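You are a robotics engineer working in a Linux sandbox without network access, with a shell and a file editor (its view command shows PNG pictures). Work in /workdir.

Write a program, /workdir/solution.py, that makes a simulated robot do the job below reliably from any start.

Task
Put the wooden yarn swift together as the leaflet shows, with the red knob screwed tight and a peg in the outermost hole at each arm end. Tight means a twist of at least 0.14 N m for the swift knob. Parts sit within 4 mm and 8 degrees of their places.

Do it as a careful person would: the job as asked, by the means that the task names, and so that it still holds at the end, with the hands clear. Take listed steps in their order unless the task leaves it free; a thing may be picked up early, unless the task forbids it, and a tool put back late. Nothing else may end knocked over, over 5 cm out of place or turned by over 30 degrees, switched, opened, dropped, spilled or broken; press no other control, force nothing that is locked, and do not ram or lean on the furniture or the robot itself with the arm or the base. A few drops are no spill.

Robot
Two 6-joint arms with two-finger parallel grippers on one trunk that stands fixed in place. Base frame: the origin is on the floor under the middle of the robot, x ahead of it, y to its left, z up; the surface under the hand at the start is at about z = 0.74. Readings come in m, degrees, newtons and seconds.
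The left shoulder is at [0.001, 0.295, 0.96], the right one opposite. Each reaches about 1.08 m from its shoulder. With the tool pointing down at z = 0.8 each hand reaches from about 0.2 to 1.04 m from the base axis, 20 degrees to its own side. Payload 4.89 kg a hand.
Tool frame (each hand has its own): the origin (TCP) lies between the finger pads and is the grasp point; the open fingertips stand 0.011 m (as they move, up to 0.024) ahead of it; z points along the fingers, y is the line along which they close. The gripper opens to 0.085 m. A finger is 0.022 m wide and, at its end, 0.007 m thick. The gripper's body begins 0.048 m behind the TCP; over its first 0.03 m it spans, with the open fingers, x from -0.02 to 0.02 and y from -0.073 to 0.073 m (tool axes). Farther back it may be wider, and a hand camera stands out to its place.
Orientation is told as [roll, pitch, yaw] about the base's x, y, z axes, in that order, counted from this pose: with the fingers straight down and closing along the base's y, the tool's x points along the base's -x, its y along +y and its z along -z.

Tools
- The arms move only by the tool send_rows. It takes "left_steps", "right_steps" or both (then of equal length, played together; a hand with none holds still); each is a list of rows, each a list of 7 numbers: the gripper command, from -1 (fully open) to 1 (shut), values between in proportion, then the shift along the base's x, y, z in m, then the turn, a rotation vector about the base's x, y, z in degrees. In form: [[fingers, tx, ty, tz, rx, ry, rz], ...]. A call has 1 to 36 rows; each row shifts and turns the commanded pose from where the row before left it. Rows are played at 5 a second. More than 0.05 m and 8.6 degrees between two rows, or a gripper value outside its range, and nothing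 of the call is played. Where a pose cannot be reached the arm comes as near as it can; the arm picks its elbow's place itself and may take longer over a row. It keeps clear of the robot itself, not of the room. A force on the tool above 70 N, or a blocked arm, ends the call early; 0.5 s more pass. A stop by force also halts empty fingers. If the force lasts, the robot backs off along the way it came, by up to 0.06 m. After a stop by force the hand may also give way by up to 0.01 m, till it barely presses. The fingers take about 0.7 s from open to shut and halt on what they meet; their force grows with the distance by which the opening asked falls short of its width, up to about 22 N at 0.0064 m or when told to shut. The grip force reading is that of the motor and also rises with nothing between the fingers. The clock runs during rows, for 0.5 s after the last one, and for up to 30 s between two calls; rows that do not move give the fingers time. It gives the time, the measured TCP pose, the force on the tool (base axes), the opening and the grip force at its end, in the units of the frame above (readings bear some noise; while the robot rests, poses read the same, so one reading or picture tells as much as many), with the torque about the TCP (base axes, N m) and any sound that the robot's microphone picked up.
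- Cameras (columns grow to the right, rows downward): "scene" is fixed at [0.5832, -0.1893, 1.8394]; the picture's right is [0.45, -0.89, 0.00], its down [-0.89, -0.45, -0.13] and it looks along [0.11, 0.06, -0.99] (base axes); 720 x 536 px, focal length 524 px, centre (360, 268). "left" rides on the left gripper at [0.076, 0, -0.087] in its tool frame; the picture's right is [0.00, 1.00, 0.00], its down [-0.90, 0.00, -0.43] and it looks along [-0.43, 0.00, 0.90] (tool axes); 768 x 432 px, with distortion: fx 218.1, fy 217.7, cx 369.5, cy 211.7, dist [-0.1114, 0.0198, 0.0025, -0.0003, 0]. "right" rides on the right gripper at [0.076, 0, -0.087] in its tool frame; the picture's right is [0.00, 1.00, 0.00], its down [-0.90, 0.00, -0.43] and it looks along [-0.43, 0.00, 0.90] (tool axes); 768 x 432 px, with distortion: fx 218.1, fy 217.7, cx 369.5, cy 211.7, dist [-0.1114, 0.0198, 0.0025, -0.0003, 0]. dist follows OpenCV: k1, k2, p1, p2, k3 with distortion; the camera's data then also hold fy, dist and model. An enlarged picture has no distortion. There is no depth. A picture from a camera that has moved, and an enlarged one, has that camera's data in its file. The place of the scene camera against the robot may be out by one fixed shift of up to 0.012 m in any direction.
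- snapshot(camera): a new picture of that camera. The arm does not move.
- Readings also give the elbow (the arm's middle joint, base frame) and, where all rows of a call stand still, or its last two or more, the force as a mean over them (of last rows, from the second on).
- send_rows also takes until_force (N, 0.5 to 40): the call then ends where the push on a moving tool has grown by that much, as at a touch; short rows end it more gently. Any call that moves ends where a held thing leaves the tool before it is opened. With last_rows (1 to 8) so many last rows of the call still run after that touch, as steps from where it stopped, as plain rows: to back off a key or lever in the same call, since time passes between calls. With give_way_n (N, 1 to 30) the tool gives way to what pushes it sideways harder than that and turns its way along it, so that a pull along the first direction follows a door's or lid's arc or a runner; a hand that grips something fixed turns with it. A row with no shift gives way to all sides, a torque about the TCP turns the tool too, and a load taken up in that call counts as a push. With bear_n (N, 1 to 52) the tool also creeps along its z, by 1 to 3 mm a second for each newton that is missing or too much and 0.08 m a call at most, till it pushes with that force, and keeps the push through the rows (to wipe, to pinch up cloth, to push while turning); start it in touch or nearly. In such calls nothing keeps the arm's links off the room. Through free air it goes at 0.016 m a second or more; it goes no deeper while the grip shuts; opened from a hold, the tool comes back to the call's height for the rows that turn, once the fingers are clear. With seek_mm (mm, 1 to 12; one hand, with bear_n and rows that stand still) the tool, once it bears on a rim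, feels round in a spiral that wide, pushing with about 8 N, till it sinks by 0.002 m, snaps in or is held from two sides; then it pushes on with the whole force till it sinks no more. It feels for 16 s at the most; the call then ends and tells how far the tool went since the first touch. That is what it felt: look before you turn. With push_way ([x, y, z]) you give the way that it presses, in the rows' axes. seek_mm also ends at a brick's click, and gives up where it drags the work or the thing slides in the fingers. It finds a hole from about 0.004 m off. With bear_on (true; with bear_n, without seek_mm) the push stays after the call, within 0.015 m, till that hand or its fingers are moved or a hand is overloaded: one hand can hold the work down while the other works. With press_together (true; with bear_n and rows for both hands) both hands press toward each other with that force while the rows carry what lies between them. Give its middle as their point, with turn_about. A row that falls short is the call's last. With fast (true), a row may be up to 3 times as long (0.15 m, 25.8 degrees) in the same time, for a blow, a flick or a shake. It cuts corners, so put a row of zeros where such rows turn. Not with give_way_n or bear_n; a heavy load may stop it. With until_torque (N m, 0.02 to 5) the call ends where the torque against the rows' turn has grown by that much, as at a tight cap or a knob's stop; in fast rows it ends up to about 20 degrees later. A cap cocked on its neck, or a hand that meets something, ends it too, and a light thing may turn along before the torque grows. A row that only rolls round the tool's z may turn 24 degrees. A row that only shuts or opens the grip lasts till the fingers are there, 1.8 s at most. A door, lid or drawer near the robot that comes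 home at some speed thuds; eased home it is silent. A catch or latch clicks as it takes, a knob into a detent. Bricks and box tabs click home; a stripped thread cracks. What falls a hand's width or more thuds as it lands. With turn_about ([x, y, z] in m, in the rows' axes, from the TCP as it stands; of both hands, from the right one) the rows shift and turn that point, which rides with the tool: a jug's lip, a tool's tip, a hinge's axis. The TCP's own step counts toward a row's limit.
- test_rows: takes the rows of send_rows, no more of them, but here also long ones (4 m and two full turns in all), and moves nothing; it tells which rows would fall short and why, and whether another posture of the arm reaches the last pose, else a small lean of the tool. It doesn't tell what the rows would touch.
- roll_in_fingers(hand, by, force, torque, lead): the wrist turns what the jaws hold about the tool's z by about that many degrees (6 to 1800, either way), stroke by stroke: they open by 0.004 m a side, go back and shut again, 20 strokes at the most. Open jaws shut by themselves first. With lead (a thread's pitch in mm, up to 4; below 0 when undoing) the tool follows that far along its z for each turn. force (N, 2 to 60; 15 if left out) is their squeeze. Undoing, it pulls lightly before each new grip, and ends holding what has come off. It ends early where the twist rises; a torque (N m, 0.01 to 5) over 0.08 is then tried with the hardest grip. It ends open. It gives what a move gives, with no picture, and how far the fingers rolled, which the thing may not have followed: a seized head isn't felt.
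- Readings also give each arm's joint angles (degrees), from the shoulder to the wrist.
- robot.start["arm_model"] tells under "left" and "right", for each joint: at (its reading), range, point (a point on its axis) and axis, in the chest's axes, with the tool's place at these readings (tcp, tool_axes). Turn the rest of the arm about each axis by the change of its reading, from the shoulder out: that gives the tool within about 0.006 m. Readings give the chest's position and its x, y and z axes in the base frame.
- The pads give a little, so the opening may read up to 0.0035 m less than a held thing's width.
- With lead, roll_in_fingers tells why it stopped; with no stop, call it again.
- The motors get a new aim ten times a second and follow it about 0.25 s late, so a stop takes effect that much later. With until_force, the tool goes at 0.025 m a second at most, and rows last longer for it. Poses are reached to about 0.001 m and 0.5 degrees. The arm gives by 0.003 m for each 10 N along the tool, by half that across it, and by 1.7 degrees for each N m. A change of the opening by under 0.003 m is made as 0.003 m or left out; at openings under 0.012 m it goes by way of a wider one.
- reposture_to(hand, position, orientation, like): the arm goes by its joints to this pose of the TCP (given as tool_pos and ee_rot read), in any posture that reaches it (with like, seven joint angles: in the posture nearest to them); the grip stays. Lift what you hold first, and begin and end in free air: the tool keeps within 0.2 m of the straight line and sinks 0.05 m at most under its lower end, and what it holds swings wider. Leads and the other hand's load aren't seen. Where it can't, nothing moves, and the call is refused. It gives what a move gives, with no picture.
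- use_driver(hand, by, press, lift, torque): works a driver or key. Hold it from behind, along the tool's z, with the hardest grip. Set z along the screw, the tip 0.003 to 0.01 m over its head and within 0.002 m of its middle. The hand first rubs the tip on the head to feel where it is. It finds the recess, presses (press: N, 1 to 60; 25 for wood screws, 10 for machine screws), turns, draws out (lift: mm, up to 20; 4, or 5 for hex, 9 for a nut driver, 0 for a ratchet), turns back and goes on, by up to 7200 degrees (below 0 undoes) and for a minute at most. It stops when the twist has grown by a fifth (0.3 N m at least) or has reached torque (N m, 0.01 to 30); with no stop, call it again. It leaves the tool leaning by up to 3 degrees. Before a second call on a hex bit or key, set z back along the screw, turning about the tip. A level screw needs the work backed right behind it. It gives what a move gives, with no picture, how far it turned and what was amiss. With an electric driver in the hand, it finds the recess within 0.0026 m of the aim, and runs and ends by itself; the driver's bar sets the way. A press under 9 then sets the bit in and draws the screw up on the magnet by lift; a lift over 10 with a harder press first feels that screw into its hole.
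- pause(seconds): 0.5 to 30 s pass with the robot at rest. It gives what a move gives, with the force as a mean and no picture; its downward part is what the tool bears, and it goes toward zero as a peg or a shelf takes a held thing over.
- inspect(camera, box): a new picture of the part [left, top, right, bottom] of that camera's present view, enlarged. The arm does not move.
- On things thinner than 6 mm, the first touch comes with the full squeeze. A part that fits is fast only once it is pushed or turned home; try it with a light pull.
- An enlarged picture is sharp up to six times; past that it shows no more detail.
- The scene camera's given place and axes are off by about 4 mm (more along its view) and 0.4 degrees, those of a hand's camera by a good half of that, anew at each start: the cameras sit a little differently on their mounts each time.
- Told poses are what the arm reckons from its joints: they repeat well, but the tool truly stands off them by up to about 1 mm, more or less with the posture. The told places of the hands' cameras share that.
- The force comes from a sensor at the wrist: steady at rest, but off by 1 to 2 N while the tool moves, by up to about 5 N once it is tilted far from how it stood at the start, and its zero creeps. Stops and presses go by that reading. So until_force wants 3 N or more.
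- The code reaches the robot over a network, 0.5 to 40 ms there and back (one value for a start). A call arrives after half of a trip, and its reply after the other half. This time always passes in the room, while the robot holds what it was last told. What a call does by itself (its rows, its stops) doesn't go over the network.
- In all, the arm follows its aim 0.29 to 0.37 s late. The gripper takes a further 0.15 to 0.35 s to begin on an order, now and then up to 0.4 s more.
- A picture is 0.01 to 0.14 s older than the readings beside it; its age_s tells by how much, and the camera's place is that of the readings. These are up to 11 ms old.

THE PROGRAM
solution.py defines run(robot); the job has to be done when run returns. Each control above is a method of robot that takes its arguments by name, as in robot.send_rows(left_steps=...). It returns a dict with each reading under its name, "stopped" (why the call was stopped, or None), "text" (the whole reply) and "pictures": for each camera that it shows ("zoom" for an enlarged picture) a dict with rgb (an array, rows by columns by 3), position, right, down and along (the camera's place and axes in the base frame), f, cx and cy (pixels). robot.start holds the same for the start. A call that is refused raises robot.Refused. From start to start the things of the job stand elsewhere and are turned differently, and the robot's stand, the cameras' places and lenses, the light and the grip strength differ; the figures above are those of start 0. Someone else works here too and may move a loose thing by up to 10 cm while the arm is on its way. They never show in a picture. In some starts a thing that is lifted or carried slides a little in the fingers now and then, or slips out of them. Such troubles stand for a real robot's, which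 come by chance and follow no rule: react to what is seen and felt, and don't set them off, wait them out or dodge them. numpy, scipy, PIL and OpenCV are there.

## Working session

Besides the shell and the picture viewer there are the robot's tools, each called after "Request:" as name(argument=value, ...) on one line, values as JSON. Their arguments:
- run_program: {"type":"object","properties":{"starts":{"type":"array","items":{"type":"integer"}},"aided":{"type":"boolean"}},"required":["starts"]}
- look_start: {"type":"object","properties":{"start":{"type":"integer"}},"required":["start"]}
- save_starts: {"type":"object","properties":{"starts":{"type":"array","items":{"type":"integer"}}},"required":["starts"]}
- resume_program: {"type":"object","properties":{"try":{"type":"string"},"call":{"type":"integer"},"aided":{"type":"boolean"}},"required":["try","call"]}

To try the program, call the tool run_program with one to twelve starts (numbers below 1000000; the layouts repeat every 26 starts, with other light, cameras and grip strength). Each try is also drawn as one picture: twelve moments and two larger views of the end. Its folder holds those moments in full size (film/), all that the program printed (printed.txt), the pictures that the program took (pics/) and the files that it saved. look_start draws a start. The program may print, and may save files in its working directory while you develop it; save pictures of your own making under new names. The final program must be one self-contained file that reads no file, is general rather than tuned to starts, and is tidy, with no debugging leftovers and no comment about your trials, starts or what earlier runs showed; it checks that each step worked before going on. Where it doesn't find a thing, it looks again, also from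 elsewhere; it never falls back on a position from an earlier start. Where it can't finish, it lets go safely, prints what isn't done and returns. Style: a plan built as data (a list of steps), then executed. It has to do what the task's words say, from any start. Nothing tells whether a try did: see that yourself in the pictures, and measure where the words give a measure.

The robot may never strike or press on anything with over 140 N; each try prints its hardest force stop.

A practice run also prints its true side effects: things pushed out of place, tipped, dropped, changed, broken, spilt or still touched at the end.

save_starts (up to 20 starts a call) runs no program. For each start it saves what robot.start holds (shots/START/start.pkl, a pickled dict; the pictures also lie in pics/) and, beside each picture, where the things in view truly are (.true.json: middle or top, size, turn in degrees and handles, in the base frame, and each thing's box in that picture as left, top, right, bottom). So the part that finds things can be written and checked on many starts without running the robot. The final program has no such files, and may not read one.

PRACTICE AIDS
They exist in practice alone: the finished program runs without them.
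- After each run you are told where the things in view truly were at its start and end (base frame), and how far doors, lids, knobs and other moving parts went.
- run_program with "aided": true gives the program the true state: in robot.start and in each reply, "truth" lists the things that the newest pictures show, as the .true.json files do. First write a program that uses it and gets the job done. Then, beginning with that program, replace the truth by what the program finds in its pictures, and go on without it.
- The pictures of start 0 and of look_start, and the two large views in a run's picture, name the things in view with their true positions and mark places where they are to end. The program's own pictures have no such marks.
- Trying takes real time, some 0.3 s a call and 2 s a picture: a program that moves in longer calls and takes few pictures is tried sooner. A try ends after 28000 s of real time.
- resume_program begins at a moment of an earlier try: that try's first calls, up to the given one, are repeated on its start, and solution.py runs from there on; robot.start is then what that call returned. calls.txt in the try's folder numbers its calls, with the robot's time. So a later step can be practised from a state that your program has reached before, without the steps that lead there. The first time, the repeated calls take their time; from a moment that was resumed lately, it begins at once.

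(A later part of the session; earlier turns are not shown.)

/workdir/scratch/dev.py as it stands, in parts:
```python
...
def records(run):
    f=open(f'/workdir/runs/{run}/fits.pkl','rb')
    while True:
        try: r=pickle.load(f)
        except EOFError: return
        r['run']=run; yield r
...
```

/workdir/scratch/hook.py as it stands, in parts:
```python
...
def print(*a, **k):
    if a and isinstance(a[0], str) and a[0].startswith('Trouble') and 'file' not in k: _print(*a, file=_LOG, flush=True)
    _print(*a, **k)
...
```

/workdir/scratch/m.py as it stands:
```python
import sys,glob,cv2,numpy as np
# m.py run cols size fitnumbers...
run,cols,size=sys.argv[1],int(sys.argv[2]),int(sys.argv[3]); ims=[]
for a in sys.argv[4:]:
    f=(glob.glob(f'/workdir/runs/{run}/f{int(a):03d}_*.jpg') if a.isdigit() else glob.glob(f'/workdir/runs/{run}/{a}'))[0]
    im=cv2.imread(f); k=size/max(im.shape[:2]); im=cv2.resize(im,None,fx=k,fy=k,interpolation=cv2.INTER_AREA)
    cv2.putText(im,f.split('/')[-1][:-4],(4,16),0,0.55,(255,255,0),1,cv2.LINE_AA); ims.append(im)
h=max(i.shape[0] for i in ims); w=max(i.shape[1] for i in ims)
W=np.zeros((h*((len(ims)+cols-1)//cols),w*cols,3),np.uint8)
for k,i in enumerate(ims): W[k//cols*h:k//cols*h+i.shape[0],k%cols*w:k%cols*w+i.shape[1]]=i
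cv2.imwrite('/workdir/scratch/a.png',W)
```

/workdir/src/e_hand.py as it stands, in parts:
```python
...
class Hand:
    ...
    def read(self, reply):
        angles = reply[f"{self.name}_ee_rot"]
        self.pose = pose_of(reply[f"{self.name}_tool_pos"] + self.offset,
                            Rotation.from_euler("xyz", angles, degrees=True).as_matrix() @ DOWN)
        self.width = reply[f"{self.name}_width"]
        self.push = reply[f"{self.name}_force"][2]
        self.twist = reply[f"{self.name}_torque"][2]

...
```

Request:
run_program(starts=[40,41,42,43,44,45,46,47,48,49,50,51])

```text
start 40: the program ran to its end; ended at 953 s after 351 calls; force stops 0; side effects: none; picture: runs/056_start40/film.png
truly, at the start (base frame, m): 
truly, at the end (base frame, m): swift foot with axle middle [0.707, 0.092, 0.781], turned -136.0 degrees; swift cross foot middle [0.707, 0.092, 0.752], turned 135.0 degrees; swift hub middle [0.707, 0.091, 0.775], turned 23.0 degrees; swift arm middle [0.708, 0.092, 0.798], turned -90.0 degrees; swift arm middle [0.708, 0.092, 0.798], turned -1.0 degrees; yarn peg middle [0.898, 0.09, 0.843], turned -1.0 degrees; yarn peg middle [0.709, 0.282, 0.843], turned 9.0 degrees; yarn peg middle [0.707, -0.099, 0.842], turned -40.0 degrees; yarn peg middle [0.518, 0.094, 0.843], turned 10.0 degrees; brass washer middle [0.707, 0.092, 0.787], turned -66.0 degrees; brass washer middle [0.707, 0.092, 0.808], turned -68.0 degrees; swift knob middle [0.707, 0.092, 0.824], turned -6.0 degrees
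Trouble: the spacer is not where it was
== RECOVER call 92 t 191.6
   SEEK98 SPACER guess [612.5 -62.5] -> [ 540.6 -157.7  697.1] yaw -7.4 sl 9.1 tilt 9 score 0.00 6s
   SEEK99 SPACER guess [682.6 -54.2] -> [613.2 -62.1 740. ] yaw 0.0 sl 0.0 tilt 0 score 0.91 6s
   WRENCH 0.20
== end 17 (call 346, t 942.6, real 1870)

start 41: the program ran to its end; ended at 891 s after 320 calls; force stops 0; side effects: none; picture: runs/056_start41/film.png
truly, at the start (base frame, m): 
truly, at the end (base frame, m): swift foot with axle middle [0.784, -0.072, 0.781], turned 105.0 degrees; swift cross foot middle [0.785, -0.073, 0.752], turned 15.0 degrees; swift hub middle [0.784, -0.072, 0.775], turned -31.0 degrees; swift arm middle [0.784, -0.072, 0.798], turned -30.0 degrees; swift arm middle [0.784, -0.073, 0.798], turned 60.0 degrees; yarn peg middle [0.949, -0.167, 0.842], turned -31.0 degrees; yarn peg middle [0.879, 0.092, 0.843], turned -10.0 degrees; yarn peg middle [0.689, -0.238, 0.842], turned -70.0 degrees; yarn peg middle [0.619, 0.022, 0.842], turned 0.0 degrees; brass washer middle [0.785, -0.073, 0.787], turned -75.0 degrees; brass washer middle [0.784, -0.072, 0.808], turned -75.0 degrees; swift knob middle [0.784, -0.072, 0.824], turned -134.0 degrees
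   WRENCH 0.21
== end 17 (call 315, t 881.7, real 1767)

start 42: the program ran to its end; ended at 1148 s after 418 calls; force stops 0; side effects: none; picture: runs/056_start42/film.png
truly, at the start (base frame, m): 
truly, at the end (base frame, m): swift foot with axle middle [0.76, -0.093, 0.781], turned 96.0 degrees; swift cross foot middle [0.761, -0.093, 0.752], turned 7.0 degrees; swift hub middle [0.76, -0.093, 0.775], turned 39.0 degrees; swift arm middle [0.76, -0.093, 0.798], turned -38.0 degrees; swift arm middle [0.76, -0.093, 0.798], turned 52.0 degrees; yarn peg middle [0.909, -0.211, 0.843], turned -148.0 degrees; yarn peg middle [0.611, 0.025, 0.842], turned -118.0 degrees; yarn peg middle [0.643, -0.243, 0.843], turned 127.0 degrees; yarn peg middle [0.878, 0.056, 0.842], turned -107.0 degrees; brass washer middle [0.76, -0.093, 0.808], turned -77.0 degrees; swift knob middle [0.76, -0.093, 0.824], turned -54.0 degrees
   WRENCH 0.19
Trouble: the peg is not in its place
== RECOVER call 275 t 769.3
   SEEK181 PEG guess [600.    2.5] -> [608.7  22.8 789. ] yaw 0.0 sl 0.0 tilt 0 score 0.95 4s
Trouble: the peg is not in its place
== RECOVER call 305 t 846.4
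   SEEK196 PEG guess [595.  -22.5] -> [642.   67.8 751.1] yaw -143.4 sl 36.5 tilt 36 score 0.37 5s
   SEEK197 PEG guess [610.7  24.2] -> [608.3  22.6 789. ] yaw -0.0 sl 0.0 tilt 0 score 0.91 5s
Trouble: the peg slipped out of the fingers
== RECOVER call 374 t 1029.2
   SEEK225 PEG guess [ 724.8 -302.8] -> [ 754.6 -357.4  748.6] yaw -238.4 sl 89.6 tilt 90 score 0.97 5s
== end 17 (call 413, t 1137.9, real 2305)

start 43: the program ran to its end; ended at 938 s after 332 calls; force stops 0; side effects: none; picture: runs/056_start43/film.png
truly, at the start (base frame, m): 
truly, at the end (base frame, m): swift foot with axle middle [0.742, -0.101, 0.781], turned 112.0 degrees; swift cross foot middle [0.742, -0.101, 0.752], turned -158.0 degrees; swift hub middle [0.743, -0.101, 0.775], turned -116.0 degrees; swift arm middle [0.742, -0.1, 0.798], turned 157.0 degrees; swift arm middle [0.742, -0.101, 0.798], turned 67.0 degrees; yarn peg middle [0.917, -0.174, 0.842], turned -35.0 degrees; yarn peg middle [0.816, 0.074, 0.842], turned -14.0 degrees; yarn peg middle [0.668, -0.276, 0.842], turned -81.0 degrees; yarn peg middle [0.566, -0.027, 0.842], turned -3.0 degrees; brass washer middle [0.743, -0.101, 0.787], turned -79.0 degrees; brass washer middle [0.742, -0.101, 0.808], turned -79.0 degrees; swift knob middle [0.742, -0.101, 0.824], turned 151.0 degrees; peg block middle [0.779, -0.604, 0.751], turned -106.0 degrees
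   WRENCH 0.20
== end 17 (call 327, t 927.5, real 1868)

start 44: the program ran to its end; ended at 982 s after 359 calls; force stops 0; side effects: none; picture: runs/056_start44/film.png
truly, at the start (base frame, m): 
truly, at the end (base frame, m): swift foot with axle middle [0.772, -0.01, 0.781], turned -54.0 degrees; swift cross foot middle [0.772, -0.009, 0.752], turned -143.0 degrees; swift hub middle [0.772, -0.01, 0.775], turned 68.0 degrees; swift arm middle [0.772, -0.01, 0.798], turned 171.0 degrees; swift arm middle [0.772, -0.01, 0.798], turned 81.0 degrees; yarn peg middle [0.96, -0.039, 0.843], turned -10.0 degrees; yarn peg middle [0.801, 0.178, 0.843], turned 1.0 degrees; yarn peg middle [0.744, -0.198, 0.842], turned -60.0 degrees; yarn peg middle [0.584, 0.019, 0.842], turned 1.0 degrees; brass washer middle [0.772, -0.01, 0.808], turned -77.0 degrees; swift knob middle [0.772, -0.01, 0.824], turned -106.0 degrees
   WRENCH 0.19
Trouble: the peg is not in its place
== RECOVER call 271 t 752.7
   SEEK183 PEG guess [567.5 -20. ] -> [583.5  14.9 768. ] yaw 0.0 sl 0.0 tilt 0 score 0.71 4s
   SEEK184 PEG guess [584.2  16.4] -> [583.2  16.1 789. ] yaw 0.0 sl 0.0 tilt 0 score 0.92 4s
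== end 17 (call 354, t 972.7, real 1813)

start 45: the program ran to its end; ended at 924 s after 330 calls; force stops 0; side effects: none; picture: runs/056_start45/film.png
truly, at the start (base frame, m): 
truly, at the end (base frame, m): swift foot with axle middle [0.741, -0.08, 0.781], turned 135.0 degrees; swift cross foot middle [0.741, -0.08, 0.752], turned -135.0 degrees; swift hub middle [0.741, -0.081, 0.775], turned -17.0 degrees; swift arm middle [0.74, -0.08, 0.798], turned 0.0 degrees; swift arm middle [0.741, -0.08, 0.798], turned 90.0 degrees; yarn peg middle [0.931, -0.08, 0.842], turned -31.0 degrees; yarn peg middle [0.74, -0.269, 0.842], turned -90.0 degrees; yarn peg middle [0.742, 0.11, 0.843], turned 0.0 degrees; yarn peg middle [0.55, -0.079, 0.842], turned -9.0 degrees; brass washer middle [0.741, -0.081, 0.787], turned -68.0 degrees; brass washer middle [0.741, -0.08, 0.808], turned -76.0 degrees; swift knob middle [0.741, -0.08, 0.824], turned 25.0 degrees
   WRENCH 0.19
== end 17 (call 325, t 914.4, real 1778)

start 46: the program ran to its end; ended at 871 s after 313 calls; force stops 0; side effects: none; picture: runs/056_start46/film.png
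truly, at the start (base frame, m): 
truly, at the end (base frame, m): swift foot with axle middle [0.786, -0.028, 0.781], turned 130.0 degrees; swift cross foot middle [0.786, -0.028, 0.752], turned -139.0 degrees; swift hub middle [0.786, -0.028, 0.775], turned -107.0 degrees; swift arm middle [0.786, -0.028, 0.798], turned 177.0 degrees; swift arm middle [0.786, -0.029, 0.798], turned 87.0 degrees; yarn peg middle [0.976, -0.039, 0.842], turned -43.0 degrees; yarn peg middle [0.797, 0.161, 0.842], turned -15.0 degrees; yarn peg middle [0.775, -0.218, 0.842], turned -43.0 degrees; yarn peg middle [0.596, -0.018, 0.842], turned -4.0 degrees; brass washer middle [0.786, -0.028, 0.787], turned -79.0 degrees; brass washer middle [0.786, -0.029, 0.808], turned -78.0 degrees; swift knob middle [0.786, -0.028, 0.824], turned 1.0 degrees
   WRENCH 0.19
== end 17 (call 308, t 861.6, real 1708)

start 47: the program ran to its end; ended at 1181 s after 420 calls; force stops 0; side effects: swift peg4 on the floor; picture: runs/056_start47/film.png
truly, at the start (base frame, m): 
truly, at the end (base frame, m): swift foot with axle middle [0.788, -0.027, 0.781], turned 134.0 degrees; swift cross foot middle [0.787, -0.027, 0.752], turned -136.0 degrees; swift hub middle [0.788, -0.027, 0.775], turned -124.0 degrees; swift arm middle [0.788, -0.027, 0.798], turned 179.0 degrees; swift arm middle [0.788, -0.027, 0.798], turned 89.0 degrees; yarn peg middle [0.978, -0.032, 0.842], turned -41.0 degrees; yarn peg middle [0.873, -0.501, 0.797], turned -94.0 degrees; yarn peg middle [0.87, -0.551, 0.797], turned -94.0 degrees; yarn peg middle [0.431, -0.327, 0.008], turned 15.0 degrees; brass washer middle [0.788, -0.027, 0.808], turned -76.0 degrees; swift knob middle [0.788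, -0.027, 0.824], turned 68.0 degrees
Trouble: the upper arm slipped out of the fingers
== RECOVER call 157 t 332.9
   SEEK119 UPPER_ARM guess [ 627.5 -362.5] -> [ 625.2 -362.1  740. ] yaw 100.1 sl 0.0 tilt 0 score 0.95 5s
   WRENCH 0.19
Trouble: the peg slipped out of the fingers
== RECOVER call 280 t 774.2
   SEEK181 PEG guess [ 695.3 -150.3] -> [ 778.1 -134.6  795.6] yaw -91.0 sl 89.1 tilt 91 score 0.93 3s
Trouble: there is no way to move the peg
== RECOVER call 297 t 806.8
   SEEK187 PEG guess [ 778.1 -134.6] -> [ 802.6 -168.   710.6] yaw -178.2 sl 6.3 tilt 6 score 0.00 3s
   SEEK188 PEG guess [ 937.5 -527.5] -> [ 869.1 -535.2  854.3] yaw -84.7 sl 52.6 tilt 127 score 0.43 5s
   SEEK189 PEG guess [ 932.5 -590. ] -> [ 875.4 -516.3  746.7] yaw -128.8 sl 5.7 tilt 6 score 0.38 5s
   SEEK190 PEG guess [ 869.1 -535.2] -> [ 896.4 -617.7  779.7] yaw -248.6 sl 48.5 tilt 49 score 0.51 5s
   SEEK194 PEG guess [ 778.1 -134.6] -> [ 780.1 -184.7  745.7] yaw -122.6 sl 3.7 tilt 4 score 0.00 2s
   SEEK195 PEG guess [1020.  -75.] -> [970.8 -35.3 812.4] yaw 28.7 sl 87.8 tilt 92 score 0.64 5s
   SEEK196 PEG guess [ 642.5 -747.5] -> [ 581.4 -787.6  646.6] yaw 0.0 sl 0.0 tilt 0 score 0.00 5s
   SEEK197 PEG guess [970.8 -35.3] -> [1064.1  -13.2  759.9] yaw -168.3 sl 55.7 tilt 56 score 0.77 4s
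Trouble: there is no way to move the peg
== RECOVER call 362 t 975.9
   SEEK203 PEG guess [1064.1  -13.2] -> [1073.4   -1.1  806.3] yaw -162.3 sl 89.4 tilt 89 score 0.73 5s
Trouble: there is no way to move the peg
== RECOVER call 380 t 1039.2
   SEEK209 PEG guess [1073.4   -1.1] -> [1014.4  -18.2  845.6] yaw 13.1 sl 53.0 tilt 127 score 0.63 4s
   SEEK210 PEG guess [ 917.5 -517.5] -> [ 867.9 -533.2  856.8] yaw -83.4 sl 53.0 tilt 127 score 0.43 5s
   SEEK211 PEG guess [ 917.5 -580. ] -> [ 865.5 -556.4  787.1] yaw 49.2 sl 77.3 tilt 103 score 0.39 6s
   SEEK212 PEG guess [1014.4  -18.2] -> [1043.5  -12.4  709.3] yaw -164.4 sl 15.7 tilt 16 score 0.00 4s
Trouble: there is no way to move the peg
FAILED in step 14 call 415: <run_path>.Stuck: one step kept going wrong

start 48: the program ran to its end; ended at 873 s after 312 calls; force stops 0; side effects: none; picture: runs/056_start48/film.png
truly, at the start (base frame, m): 
truly, at the end (base frame, m): swift foot with axle middle [0.747, -0.096, 0.781], turned -85.0 degrees; swift cross foot middle [0.747, -0.095, 0.752], turned -175.0 degrees; swift hub middle [0.747, -0.095, 0.775], turned 124.0 degrees; swift arm middle [0.746, -0.095, 0.798], turned -39.0 degrees; swift arm middle [0.747, -0.095, 0.798], turned 51.0 degrees; yarn peg middle [0.866, 0.052, 0.843], turned -20.0 degrees; yarn peg middle [0.626, -0.244, 0.842], turned -78.0 degrees; yarn peg middle [0.599, 0.025, 0.842], turned 1.0 degrees; yarn peg middle [0.894, -0.215, 0.842], turned -29.0 degrees; brass washer middle [0.747, -0.095, 0.787], turned -73.0 degrees; brass washer middle [0.747, -0.096, 0.808], turned -72.0 degrees; swift knob middle [0.747, -0.096, 0.824], turned 61.0 degrees
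   WRENCH 0.23
== end 17 (call 307, t 864.0, real 1731)

start 49: the program ran to its end; ended at 955 s after 356 calls; force stops 0; side effects: none; picture: runs/056_start49/film.png
truly, at the start (base frame, m): 
truly, at the end (base frame, m): swift foot with axle middle [0.745, -0.132, 0.781], turned -96.0 degrees; swift cross foot middle [0.745, -0.132, 0.752], turned -6.0 degrees; swift hub middle [0.745, -0.132, 0.775], turned 82.0 degrees; swift arm middle [0.745, -0.132, 0.798], turned 119.0 degrees; swift arm middle [0.745, -0.132, 0.798], turned 29.0 degrees; yarn peg middle [0.579, -0.224, 0.842], turned -141.0 degrees; yarn peg middle [0.837, -0.299, 0.842], turned -151.0 degrees; yarn peg middle [0.654, 0.035, 0.842], turned -61.0 degrees; yarn peg middle [0.912, -0.04, 0.842], turned -120.0 degrees; brass washer middle [0.745, -0.132, 0.808], turned -75.0 degrees; brass washer middle [0.744, -0.132, 0.787], turned -67.0 degrees; swift knob middle [0.745, -0.132, 0.824], turned -1.0 degrees; peg block middle [0.754, -0.483, 0.751], turned -110.0 degrees
Trouble: the cross foot did not slide along
== RECOVER call 49 t 101.6
   WRENCH 0.22
== end 17 (call 351, t 944.1, real 1933)

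start 50: the program ran to its end; ended at 947 s after 327 calls; force stops 0; side effects: none; picture: runs/056_start50/film.png
truly, at the start (base frame, m): 
truly, at the end (base frame, m): swift foot with axle middle [0.723, 0.121, 0.781], turned 141.0 degrees; swift cross foot middle [0.723, 0.121, 0.752], turned -128.0 degrees; swift hub middle [0.723, 0.121, 0.775], turned -78.0 degrees; swift arm middle [0.723, 0.121, 0.798], turned 4.0 degrees; swift arm middle [0.723, 0.121, 0.798], turned -86.0 degrees; yarn peg middle [0.912, 0.135, 0.843], turned -25.0 degrees; yarn peg middle [0.709, 0.311, 0.843], turned -31.0 degrees; yarn peg middle [0.737, -0.069, 0.842], turned -17.0 degrees; yarn peg middle [0.533, 0.106, 0.842], turned 3.0 degrees; brass washer middle [0.723, 0.121, 0.787], turned -47.0 degrees; brass washer middle [0.723, 0.121, 0.808], turned -52.0 degrees; swift knob middle [0.723, 0.121, 0.824], turned 4.0 degrees
   WRENCH 0.25
== end 17 (call 322, t 934.4, real 1883)

start 51: the program ran to its end; ended at 874 s after 327 calls; force stops 0; side effects: none; picture: runs/056_start51/film.png
truly, at the start (base frame, m): 
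truly, at the end (base frame, m): swift foot with axle middle [0.758, -0.077, 0.781], turned 105.0 degrees; swift cross foot middle [0.758, -0.077, 0.752], turned -165.0 degrees; swift hub middle [0.758, -0.077, 0.775], turned 162.0 degrees; swift arm middle [0.758, -0.077, 0.798], turned -30.0 degrees; swift arm middle [0.758, -0.077, 0.798], turned 60.0 degrees; yarn peg middle [0.594, 0.019, 0.842], turned -120.0 degrees; yarn peg middle [0.661, -0.241, 0.842], turned -103.0 degrees; yarn peg middle [0.854, 0.087, 0.842], turned -108.0 degrees; yarn peg middle [0.922, -0.173, 0.842], turned -128.0 degrees; brass washer middle [0.758, -0.077, 0.808], turned -75.0 degrees; brass washer middle [0.758, -0.077, 0.787], turned -75.0 degrees; swift knob middle [0.758, -0.077, 0.824], turned 28.0 degrees; peg block middle [0.756, -0.524, 0.751], turned -113.0 degrees
   WRENCH 0.22
== end 17 (call 322, t 863.1, real 1726)
```

```bash
cd /workdir && cat scratch/l.sh; grep -n "^#27[0-9] \|^#280 " runs/056_start47/log.txt | cut -c1-330; echo; scratch/l.sh 056_start42 262 276 250;  echo; scratch/l.sh 056_start44 258 272 250
```

```text
#!/bin/bash
# l.sh run from to : log lines between call numbers
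awk -v a=$2 -v b=$3 '/^#/{n=substr($1,2)+0} n>=a&&n<=b' /workdir/runs/$1/log.txt | grep -v "^#.*inspect" | sed "s/stopped in row/STOP/; s/(\(left\|right\) hand): the force on the tool changed by as much as was asked.*//; s/{'until_force': \([0-9.]*\)}/uf\1/; s/np.float64//; s/  */ /g; s/ send / /; s/\[ /[/g" | cut -c1-${4:-190}
500:#270 t749.5 send r 4r d[-0.2 -0.1  4.7]  -> [977.5 -31.9 864.8] [-0.1, -35.1, 18.7] w15.5 F[-1.9, -0.6, -0.5] T[0.08, -0.13, 0.02]   e40.5
501:#271 t750.8 send r 1r d[0. 0. 0.]  -> [978.5 -32.2 864.6] [-0.1, -35.1, 18.7] w30.0 F[-1.6, -0.9, -0.5] T[0.11, -0.22, 0.02]   e40.2
502:#272 t752.9 send r 7r d[ 0.  0. 45.]  -> [978.1 -32.1 909.6] [-0.1, -35.1, 18.7] w30.0 F[-1.0, -0.2, -0.1] T[0.03, -0.12, -0.02]   e38.6
503:#273 inspect right [295, 43, 464, 188]
514:#274 t759.5 send r 20r d[-109.9 -568.3  -44.8]  -> [ 868.7 -601.1  865.2] [0.2, 0.0, -63.9] w45.9 F[-0.7, -0.8, 0.1] T[0.12, -0.12, -0.01]   e52.7
515:#275 inspect right [305, 155, 433, 288]
517:#276 t761.5 send r 6r d[ -1.8   0.1 -10.1]  -> [ 866.8 -601.   855.5] [0.2, 0.0, -63.9] w30.0 F[-0.4, -0.4, 0.0] T[0.06, -0.08, -0.03]   e53.9
518:#277 t764.4 send r 11r d[  0.    0.  -35.4] {'until_force': 5} -> [ 867.  -601.2  819.7] [0.2, 0.0, -63.9] w30.0 F[-0.4, 0.1, -0.2] T[-0.02, -0.08, -0.01]   e55.7
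519:#278 t765.9 send r 1r d[0. 0. 0.]  -> [ 867.  -601.2  819.8] [0.2, 0.0, -63.9] w15.8 F[-0.6, 0.1, 0.0] T[-0.02, -0.12, -0.01]   e55.7
520:#279 t767.8 send r 6r d[ 0.  0. 30.]  -> [ 866.9 -601.3  849.7] [0.2, 0.0, -63.9] w15.8 F[0.3, 0.0, -0.4] T[0.0, 0.01, -0.02]   e54.2
521:#280 t774.2 send r 34r d[-229.1  599.5   52.7]  -> [ 695.  -150.1  945.6] [-0.2, -0.2, 5.4] w0.0 F[-1.1, -0.4, -0.1] T[0.05, -0.2, -0.01] stopped in row 24 (right hand): the held thing left the tool; the commanded pose is now the measured one  e81.5

 fit169 GROUP #262 [610.1 24.1 788.9] yaw -37.9 sl 0.0 d[-0.2 -0.3 -0.1] score 0.92 end:1.00 side:0.82 sockets:0.93
#263 t729.3 r 7r d[-39.4 -25.6 -0.1] -> [611.2 24.2 904.2] [-0.2, -0.2, 31.9] w16.0 F[1.3, 0.6, 0.3] T[-0.07, 0.21, 0.01] e80.7
#264 t731.2 r 6r d[-1. 0.3 -18.6] -> [609.5 24.2 886.3] [-0.2, -0.2, 31.9] w16.0 F[1.4, 0.4, 0.9] T[-0.04, 0.22, 0.03] e82.1
#265 t733.0 r 6r d[0.7 0.3 -0.7] -> [610.4 24.4 885.2] [-0.2, -0.2, 31.9] w16.0 F[0.5, 0.0, 0.7] T[0.0, 0.07, 0.03] e82.0
#266 t736.7 r 21r d[0. 0. -24.6] uf3 -> [610.3 24.6 870.4] [-0.2, -0.2, 31.9] w16.0 F[1.4, -0.3, 1.5] T[0.06, 0.2, 0.03] STOP 16 
#267 t738.7 r 7r d[-3. 2.4 -0.1] {'bear_n': 6.7, 'push_way': [0, 0, -1]} -> [607.4 27. 866.8] [-3.0, -0.9, 32.0] w16.0 F[0.9, -0.2, 4.6] T[0.12, 0.21, 0.02] e83.5
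#268 t746.6 r 36r d[0. 0. 0.] {'bear_n': 6.7, 'push_way': [0, 0, -1]} -> [607.4 26.7 858.3] [-3.2, -1.2, 31.7] w16.0 F[1.0, -0.3, 6.1] T[0.01, 0.1, 0.0] e84.3
#269 t754.5 r 36r d[0. 0. 0.] {'bear_n': 6.7, 'push_way': [0, 0, -1]} -> [607.6 26.5 853.9] [-3.1, -1.0, 31.6] w16.0 F[1.5, -0.6, 7.1] T[-0.02, 0.16, -0.03] e84.2
#270 t762.5 r 36r d[0. 0. 0.] {'bear_n': 6.7, 'push_way': [0, 0, -1]} -> [607.5 26.5 853.5] [-3.1, -1.0, 31.7] w16.0 F[1.1, -0.1, 7.0] T[0.01, 0.1, -0.03] e84.3
 TWIST True left -12.1
#271 t764.5 r 7r d[2.9 -2.1 11.7] -> [611.1 24.8 862.6] [0.0, -0.1, 32.2] w16.0 F[1.1, 0.3, 1.1] T[-0.13, 0.08, 0.01] e82.9
#272 t766.0 r 4r d[-0.6 -0.4 3. ] -> [610.1 24.1 865.8] [0.0, -0.1, 31.7] w16.0 F[1.0, 0.2, 0.7] T[0.01, 0.15, 0.03] e83.1
#273 t767.2 r 1r d[0. 0. 0.] -> [610.2 24.1 865.8] [0.0, -0.1, 31.7] w30.4 F[1.2, 0.1, 0.6] T[-0.01, 0.18, 0.01] e83.1
#274 t769.3 r 7r d[0. 0. 45.] -> [609.9 23.9 910.2] [0.0, -0.1, 31.7] w30.4 F[0.7, 0.7, -0.4] T[-0.09, 0.1, 0.02] e80.5
 fit170 GROUP #275 [609.9 23.6 788.9] yaw -37.7 sl 0.0 d[-0.2 -0.5 -0.1] score 0.69 end:0.60 side:0.93 sockets:0.55
 fit171 GROUP #275 [609.2 23.5 790.6] yaw -37.3 sl 1.2 d[-0.2 0.3 -2.4] score 0.68 end:0.53 side:0.94 sockets:0.58
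 fit172 GROUP #275 [610.8 23.8 786.4] yaw -38.1 sl 1.2 d[-0.9 -0.4 1.4] score 0.86 end:0.93 side:0.95 sockets:0.69
 fit173 PEG #275 [610.6 24. 791.7] yaw -38.1 sl 0.7 d[-0.2 0.2 3.2] score 0.89 body:0.89
 fit174 PEG #275 [610.6 24. 791.7] yaw -38.1 sl 0.7 d[-0.2 0.2 -1.8] score 0.89 body:0.89
 fit175 PEG #275 [610.6 24. 791.7] yaw -38.1 sl 0.7 d[-0.2 0.2 -6.8] score 0.89 body:0.89
Trouble: the peg is not in its place
== RECOVER call 275 t 769.3
#276 t771.7 l 1r d[0. 0. 0.] -> [500.4 519.5 1049.7] [-0.1, 0.2, 0.3] w60.5 F[-0.2, -0.6, -0.1] T[0.05, -0.03, 0.01] e109.9

 fit167 PEG #258 [623.2 39.9 828.3] yaw 31.6 sl 0.4 d[0.4 -0. -1.1] score 0.87 body:0.87
 fit168 PEG #258 [622.9 39.8 829.5] yaw 31.6 sl 0.2 d[-0.3 -0.2 1.1] score 0.88 body:0.88
 HOLD [-0. -0.2 74.3] [-0. 0. 0.]
 fit169 GROUP #259 [584.4 16.6 788.9] yaw -8.0 sl 0.0 d[0.4 -0. -0.1] score 0.88 end:0.67 side:1.00 sockets:0.97
#260 t714.4 r 7r d[-37.9 -23.7 -0.1] -> [585.1 16.4 903.3] [0.0, -0.2, 31.6] w16.0 F[-0.3, 0.0, -1.2] T[0.01, -0.04, 0.02] e86.0
#261 t716.2 r 6r d[-1. 0.2 -17.5] -> [584.1 16.9 886. ] [0.0, -0.2, 31.6] w16.0 F[0.0, 0.0, -0.4] T[0.0, -0.02, 0.0] e87.1
#262 t720.2 r 21r d[0. 0. -25.2] uf3 -> [583.9 16.1 869.1] [0.0, -0.2, 31.6] w16.0 F[-0.2, -0.1, 0.9] T[0.04, -0.06, 0.0] STOP 17 
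#263 t722.3 r 7r d[-3.8 0.6 -0.1] {'bear_n': 5.6, 'push_way': [0, 0, -1]} -> [580.4 17.6 865.1] [-1.8, -2.6, 32.1] w16.0 F[0.0, -0.3, 3.7] T[0.02, -0.06, 0.01] e90.7
#264 t730.2 r 36r d[0. 0. 0.] {'bear_n': 5.6, 'push_way': [0, 0, -1]} -> [580.6 17.3 854. ] [-2.2, -2.5, 31.9] w16.0 F[-0.8, -0.4, 4.3] T[0.03, -0.14, -0.05] e91.0
#265 t738.1 r 36r d[0. 0. 0.] {'bear_n': 5.6, 'push_way': [0, 0, -1]} -> [580.8 17.8 853.1] [-2.0, -2.6, 31.7] w16.0 F[-0.4, -0.6, 6.0] T[0.03, -0.12, -0.04] e91.2
#266 t746.0 r 36r d[0. 0. 0.] {'bear_n': 5.6, 'push_way': [0, 0, -1]} -> [580.8 17.7 853.2] [-2.2, -2.5, 31.8] w16.0 F[-0.9, -0.3, 6.1] T[0.11, -0.17, -0.02] e91.1
 TWIST True left -12.6
#267 t748.0 r 7r d[3.7 -0.5 11.8] -> [584.2 16.6 862.2] [0.3, 0.2, 31.9] w16.0 F[-0.2, -0.2, -0.9] T[0.03, -0.07, -0.03] e88.0
#268 t749.4 r 4r d[0.1 0.2 3.6] -> [584. 16.5 866.5] [0.0, -0.1, 31.9] w16.0 F[-0.6, 0.2, -0.9] T[-0.02, -0.02, -0.03] e88.1
#269 t750.6 r 1r d[0. 0. 0.] -> [584. 16.6 866.5] [0.0, -0.1, 31.9] w30.4 F[-0.3, -0.1, -0.9] T[0.02, -0.07, -0.01] e88.1
#270 t752.7 r 7r d[0. 0. 45.] -> [583.7 16.7 911.6] [0.0, -0.1, 31.9] w30.4 F[-0.4, -0.3, -1.1] T[0.05, -0.09, -0.01] e85.6
 fit170 GROUP #271 [584.4 16.4 789. ] yaw -8.0 sl 0.0 d[0. -0.2 -0. ] score 0.72 end:0.90 side:0.90 sockets:0.35
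 fit171 GROUP #271 [583.8 16. 791.8] yaw -7.8 sl 1.2 d[0.6 0.4 -1.2] score 0.63 end:0.70 side:0.84 sockets:0.36
 fit172 GROUP #271 [585.2 16.8 786.1] yaw -8.2 sl 1.2 d[-0.6 -0.7 1. ] score 0.72 end:0.87 side:0.90 sockets:0.40
 fit173 GROUP #271 [582.7 15.3 796.9] yaw -7.6 sl 2.4 d[0.7 0.8 -0.2] score 0.49 end:0.57 side:0.78 sockets:0.11
 fit174 GROUP #271 [586.1 17.4 781.3] yaw -8.4 sl 2.4 d[-0.9 0.1 0.1] score 0.50 end:0.53 side:0.79 sockets:0.19
 fit175 PEG #271 [585.2 16.7 791.1] yaw -8.2 sl 1.0 d[-0.1 -0.1 3. ] score 0.90 body:0.90
 fit176 PEG #271 [585.2 16.7 791.1] yaw -8.2 sl 1.0 d[-0.1 -0.1 -2. ] score 0.90 body:0.90
 fit177 PEG #271 [585.2 16.7 791.3] yaw -8.2 sl 1.1 d[-0.1 -0.1 -6.8] score 0.90 body:0.90
Trouble: the peg is not in its place
== RECOVER call 271 t 752.7
#272 t755.2 l 1r d[0. 0. 0.] -> [500.1 520.3 1050.6] [0.0, 0.0, 0.0] w60.1 F[0.0, -0.4, 0.4] T[0.05, -0.02, 0.0] e110.0
```

View /workdir/runs/056_start47/film.png

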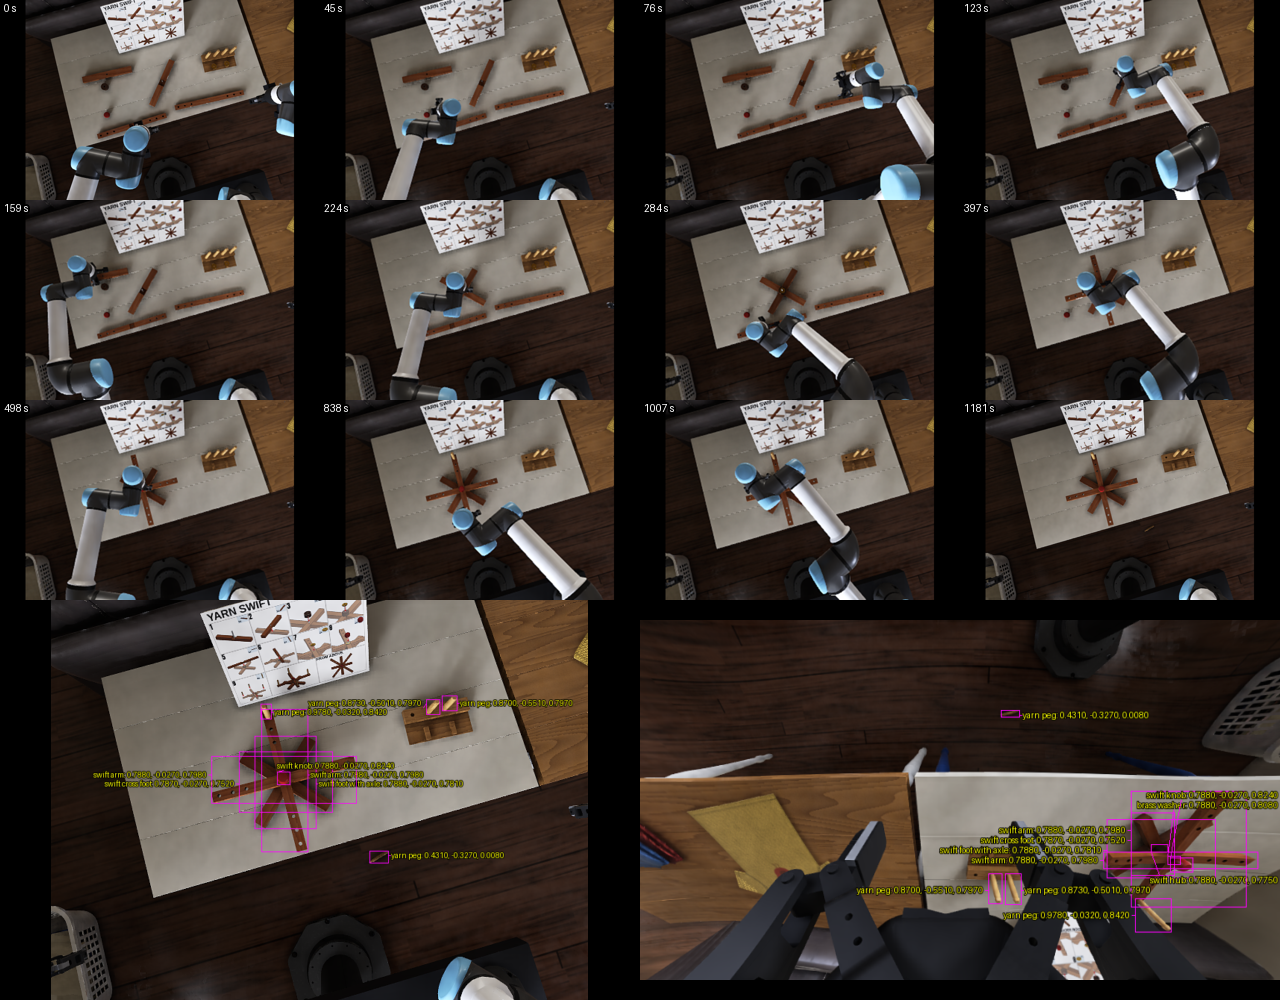

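```bash
cd /workdir && python scratch/m.py 056_start47 3 520 s181_0* s181_1* s181_2* s197_0* s197_1* s203_1* && cp scratch/a.png scratch/b.png; python scratch/m.py 056_start42 3 520 170 172 173 && cp scratch/a.png scratch/c.png; python scratch/m.py 056_start44 3 520 170 172 175; python -c "
import cv2,numpy as np
a=cv2.imread('/workdir/scratch/a.png');c=cv2.imread('/workdir/scratch/c.png')
w=max(a.shape[1],c.shape[1]);f=lambda i:np.pad(i,((0,0),(0,w-i.shape[1]),(0,0)))
cv2.imwrite('/workdir/scratch/c.png',np.vstack([f(c),f(a)]))"
```

```text
(no output)
```

View /workdir/scratch/b.png

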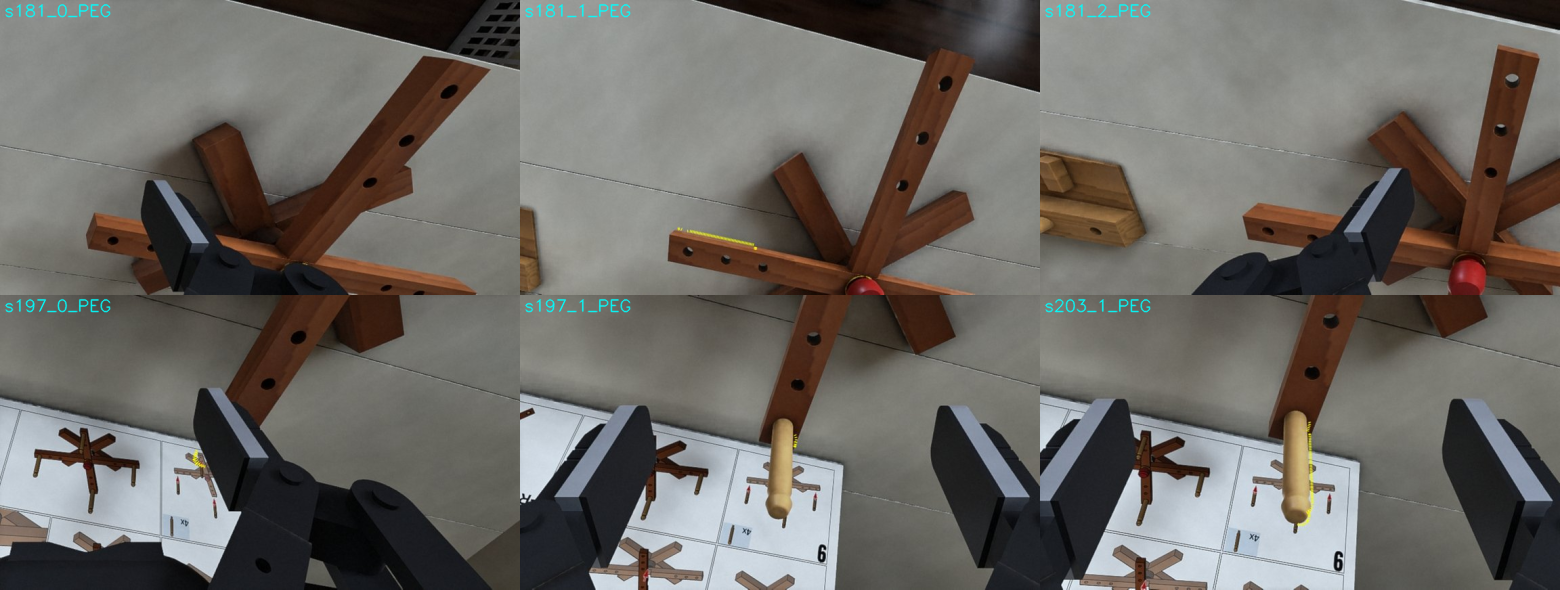

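View /workdir/scratch/c.png

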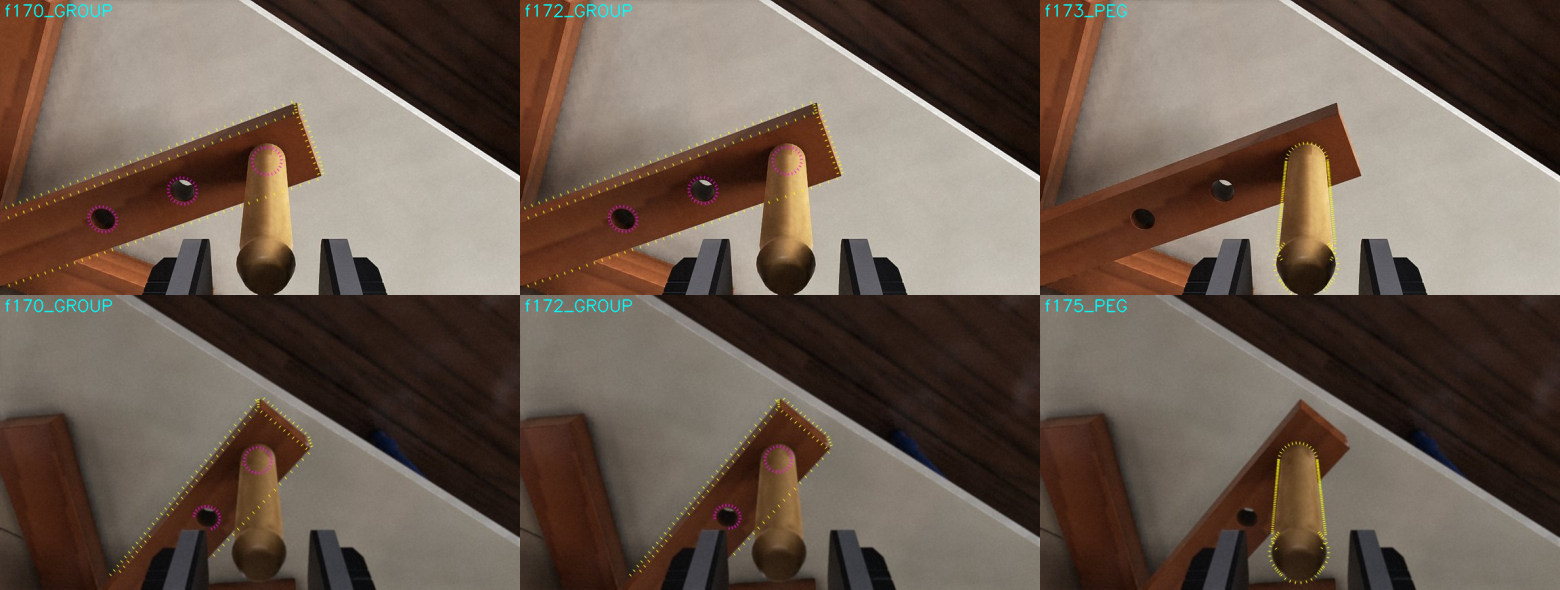

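```bash
cd /workdir && cat scratch/sk.py; cat scratch/t21.py; cat > scratch/t30.py <<'E'
exec(open('/workdir/scratch/dev.py').read())
import os
out=[]
for run in sorted(os.listdir('/workdir/runs')):
    if not run.startswith(('056','040','039')): continue
    recs=list(records(run))
    for i,r in enumerate(recs):
        if r['shape']=='PEG' and r['prior'] is not None and r['spread'][2]==5 and not (recs[i-1]['shape']=='PEG'):
            no=r['views'][0][0]['no']
            g=[x for x in recs[max(0,i-6):i] if x['views'][0][0]['no']==no]
            best=max(recs[i:i+3],key=lambda x:x['fit'][1])
            print(run,no,len(g),'arm z %.1f'%(r['prior'][2,3]*1000-2),'peg z %.1f'%(best['fit'][0][2,3]*1000),'proud %.1f'%((best['fit'][0]-r['prior'])[2,3]*1000),[round(x['fit'][1],2) for x in g])
E
python scratch/t30.py > /tmp/t30.txt; sort -k10 -g /tmp/t30.txt | (head -8; echo; tail -22); wc -l /tmp/t30.txt; grep -h "TWIST" runs/056*/log.txt | awk '{print $4}' | sort -g | tr '\n' ' '
```

```text
exec(open('/workdir/scratch/dev.py').read())
def seeks(run):
    f=open(f'/workdir/runs/{run}/seeks.pkl','rb')
    while True:
        try: r=pickle.load(f)
        except EOFError: return
        r['run']=run; yield r
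def all_seeks(pat='042_*'):
    import os
    for d in sorted(glob.glob('/workdir/runs/'+pat)):
        if os.path.exists(d+'/seeks.pkl'): yield from seeks(os.path.basename(d))
exec(open('/workdir/scratch/sk.py').read())
part=int(sys.argv[1]); only=sys.argv[2:] 
for i,r in enumerate(all_seeks('04[2-9]_*')):
    if i%2!=part or (only and r['shape'] not in only): continue
    vs,sh,ot=load(r); t=time.time()
    f=locate_fallen(vs,sh,r['guess'],100*MM,ot); o=r['fit']
    print(r['run'],r['n'],r['shape'],'was',(o[0][:3,3]*1000).round() if o[0] is not None else None,round(slant(o[0])) if o[0] is not None else '',round(o[1],2),'now',(f.pose[:3,3]*1000).round(),round(slant(f.pose)),round(f.score,2),f'{time.time()-t:.0f}s',flush=True)
039_start0 253 1 arm z 788.9 peg z 791.2 proud 0.3 [0.94]
039_start0 274 1 arm z 789.0 peg z 791.5 proud 0.5 [1.0]
039_start0 299 1 arm z 789.2 peg z 791.9 proud 0.7 [0.99]
039_start0 322 1 arm z 788.8 peg z 791.6 proud 0.8 [0.94]
039_start1 256 1 arm z 789.3 peg z 791.5 proud 0.2 [0.92]
039_start1 279 1 arm z 789.1 peg z 791.4 proud 0.4 [0.94]
039_start1 301 2 arm z 783.8 peg z 786.7 proud 0.9 [0.6, 0.98]
039_start1 324 1 arm z 789.2 peg z 791.5 proud 0.4 [1.0]

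 peg z 792.2 proud 1.2 [0.77, 0.74, 0.61, 0.52, 0.45]
056_start50 299 5 arm z 785.2 peg z 788.0 proud 0.8 [0.65, 0.6, 0.83, 0.54, 0.81]
056_start50 322 5 arm z 788.7 peg z 790.9 proud 0.1 [0.82, 0.68, 0.81, 0.53, 0.58]
056_start51 252 5 arm z 789.0 peg z 790.8 proud -0.2 [0.79, 0.77, 0.78, 0.55, 0.52]
056_start51 274 5 arm z 788.9 peg z 791.4 proud 0.6 [0.8, 0.77, 0.77, 0.52, 0.65]
056_start51 300 5 arm z 788.9 peg z 790.6 proud -0.3 [0.7, 0.61, 0.59, 0.43, 0.45]
056_start51 322 5 arm z 788.9 peg z 791.4 proud 0.5 [0.85, 0.64, 0.79, 0.56, 0.67]
132 /tmp/t30.txt
-14.7 -14.4 -14.3 -14.2 -14.1 -13.8 -13.7 -13.6 -13.6 -13.5 -13.4 -13.4 -13.3 -13.3 -13.2 -13.2 -13.1 -13.1 -13.1 -13.0 -13.0 -13.0 -12.9 -12.8 -12.8 -12.8 -12.7 -12.7 -12.6 -12.6 -12.6 -12.6 -12.5 -12.5 -12.5 -12.5 -12.5 -12.5 -12.4 -12.4 -12.4 -12.3 -12.2 -12.1 -12.1 -11.7 -11.7 -11.3 
```

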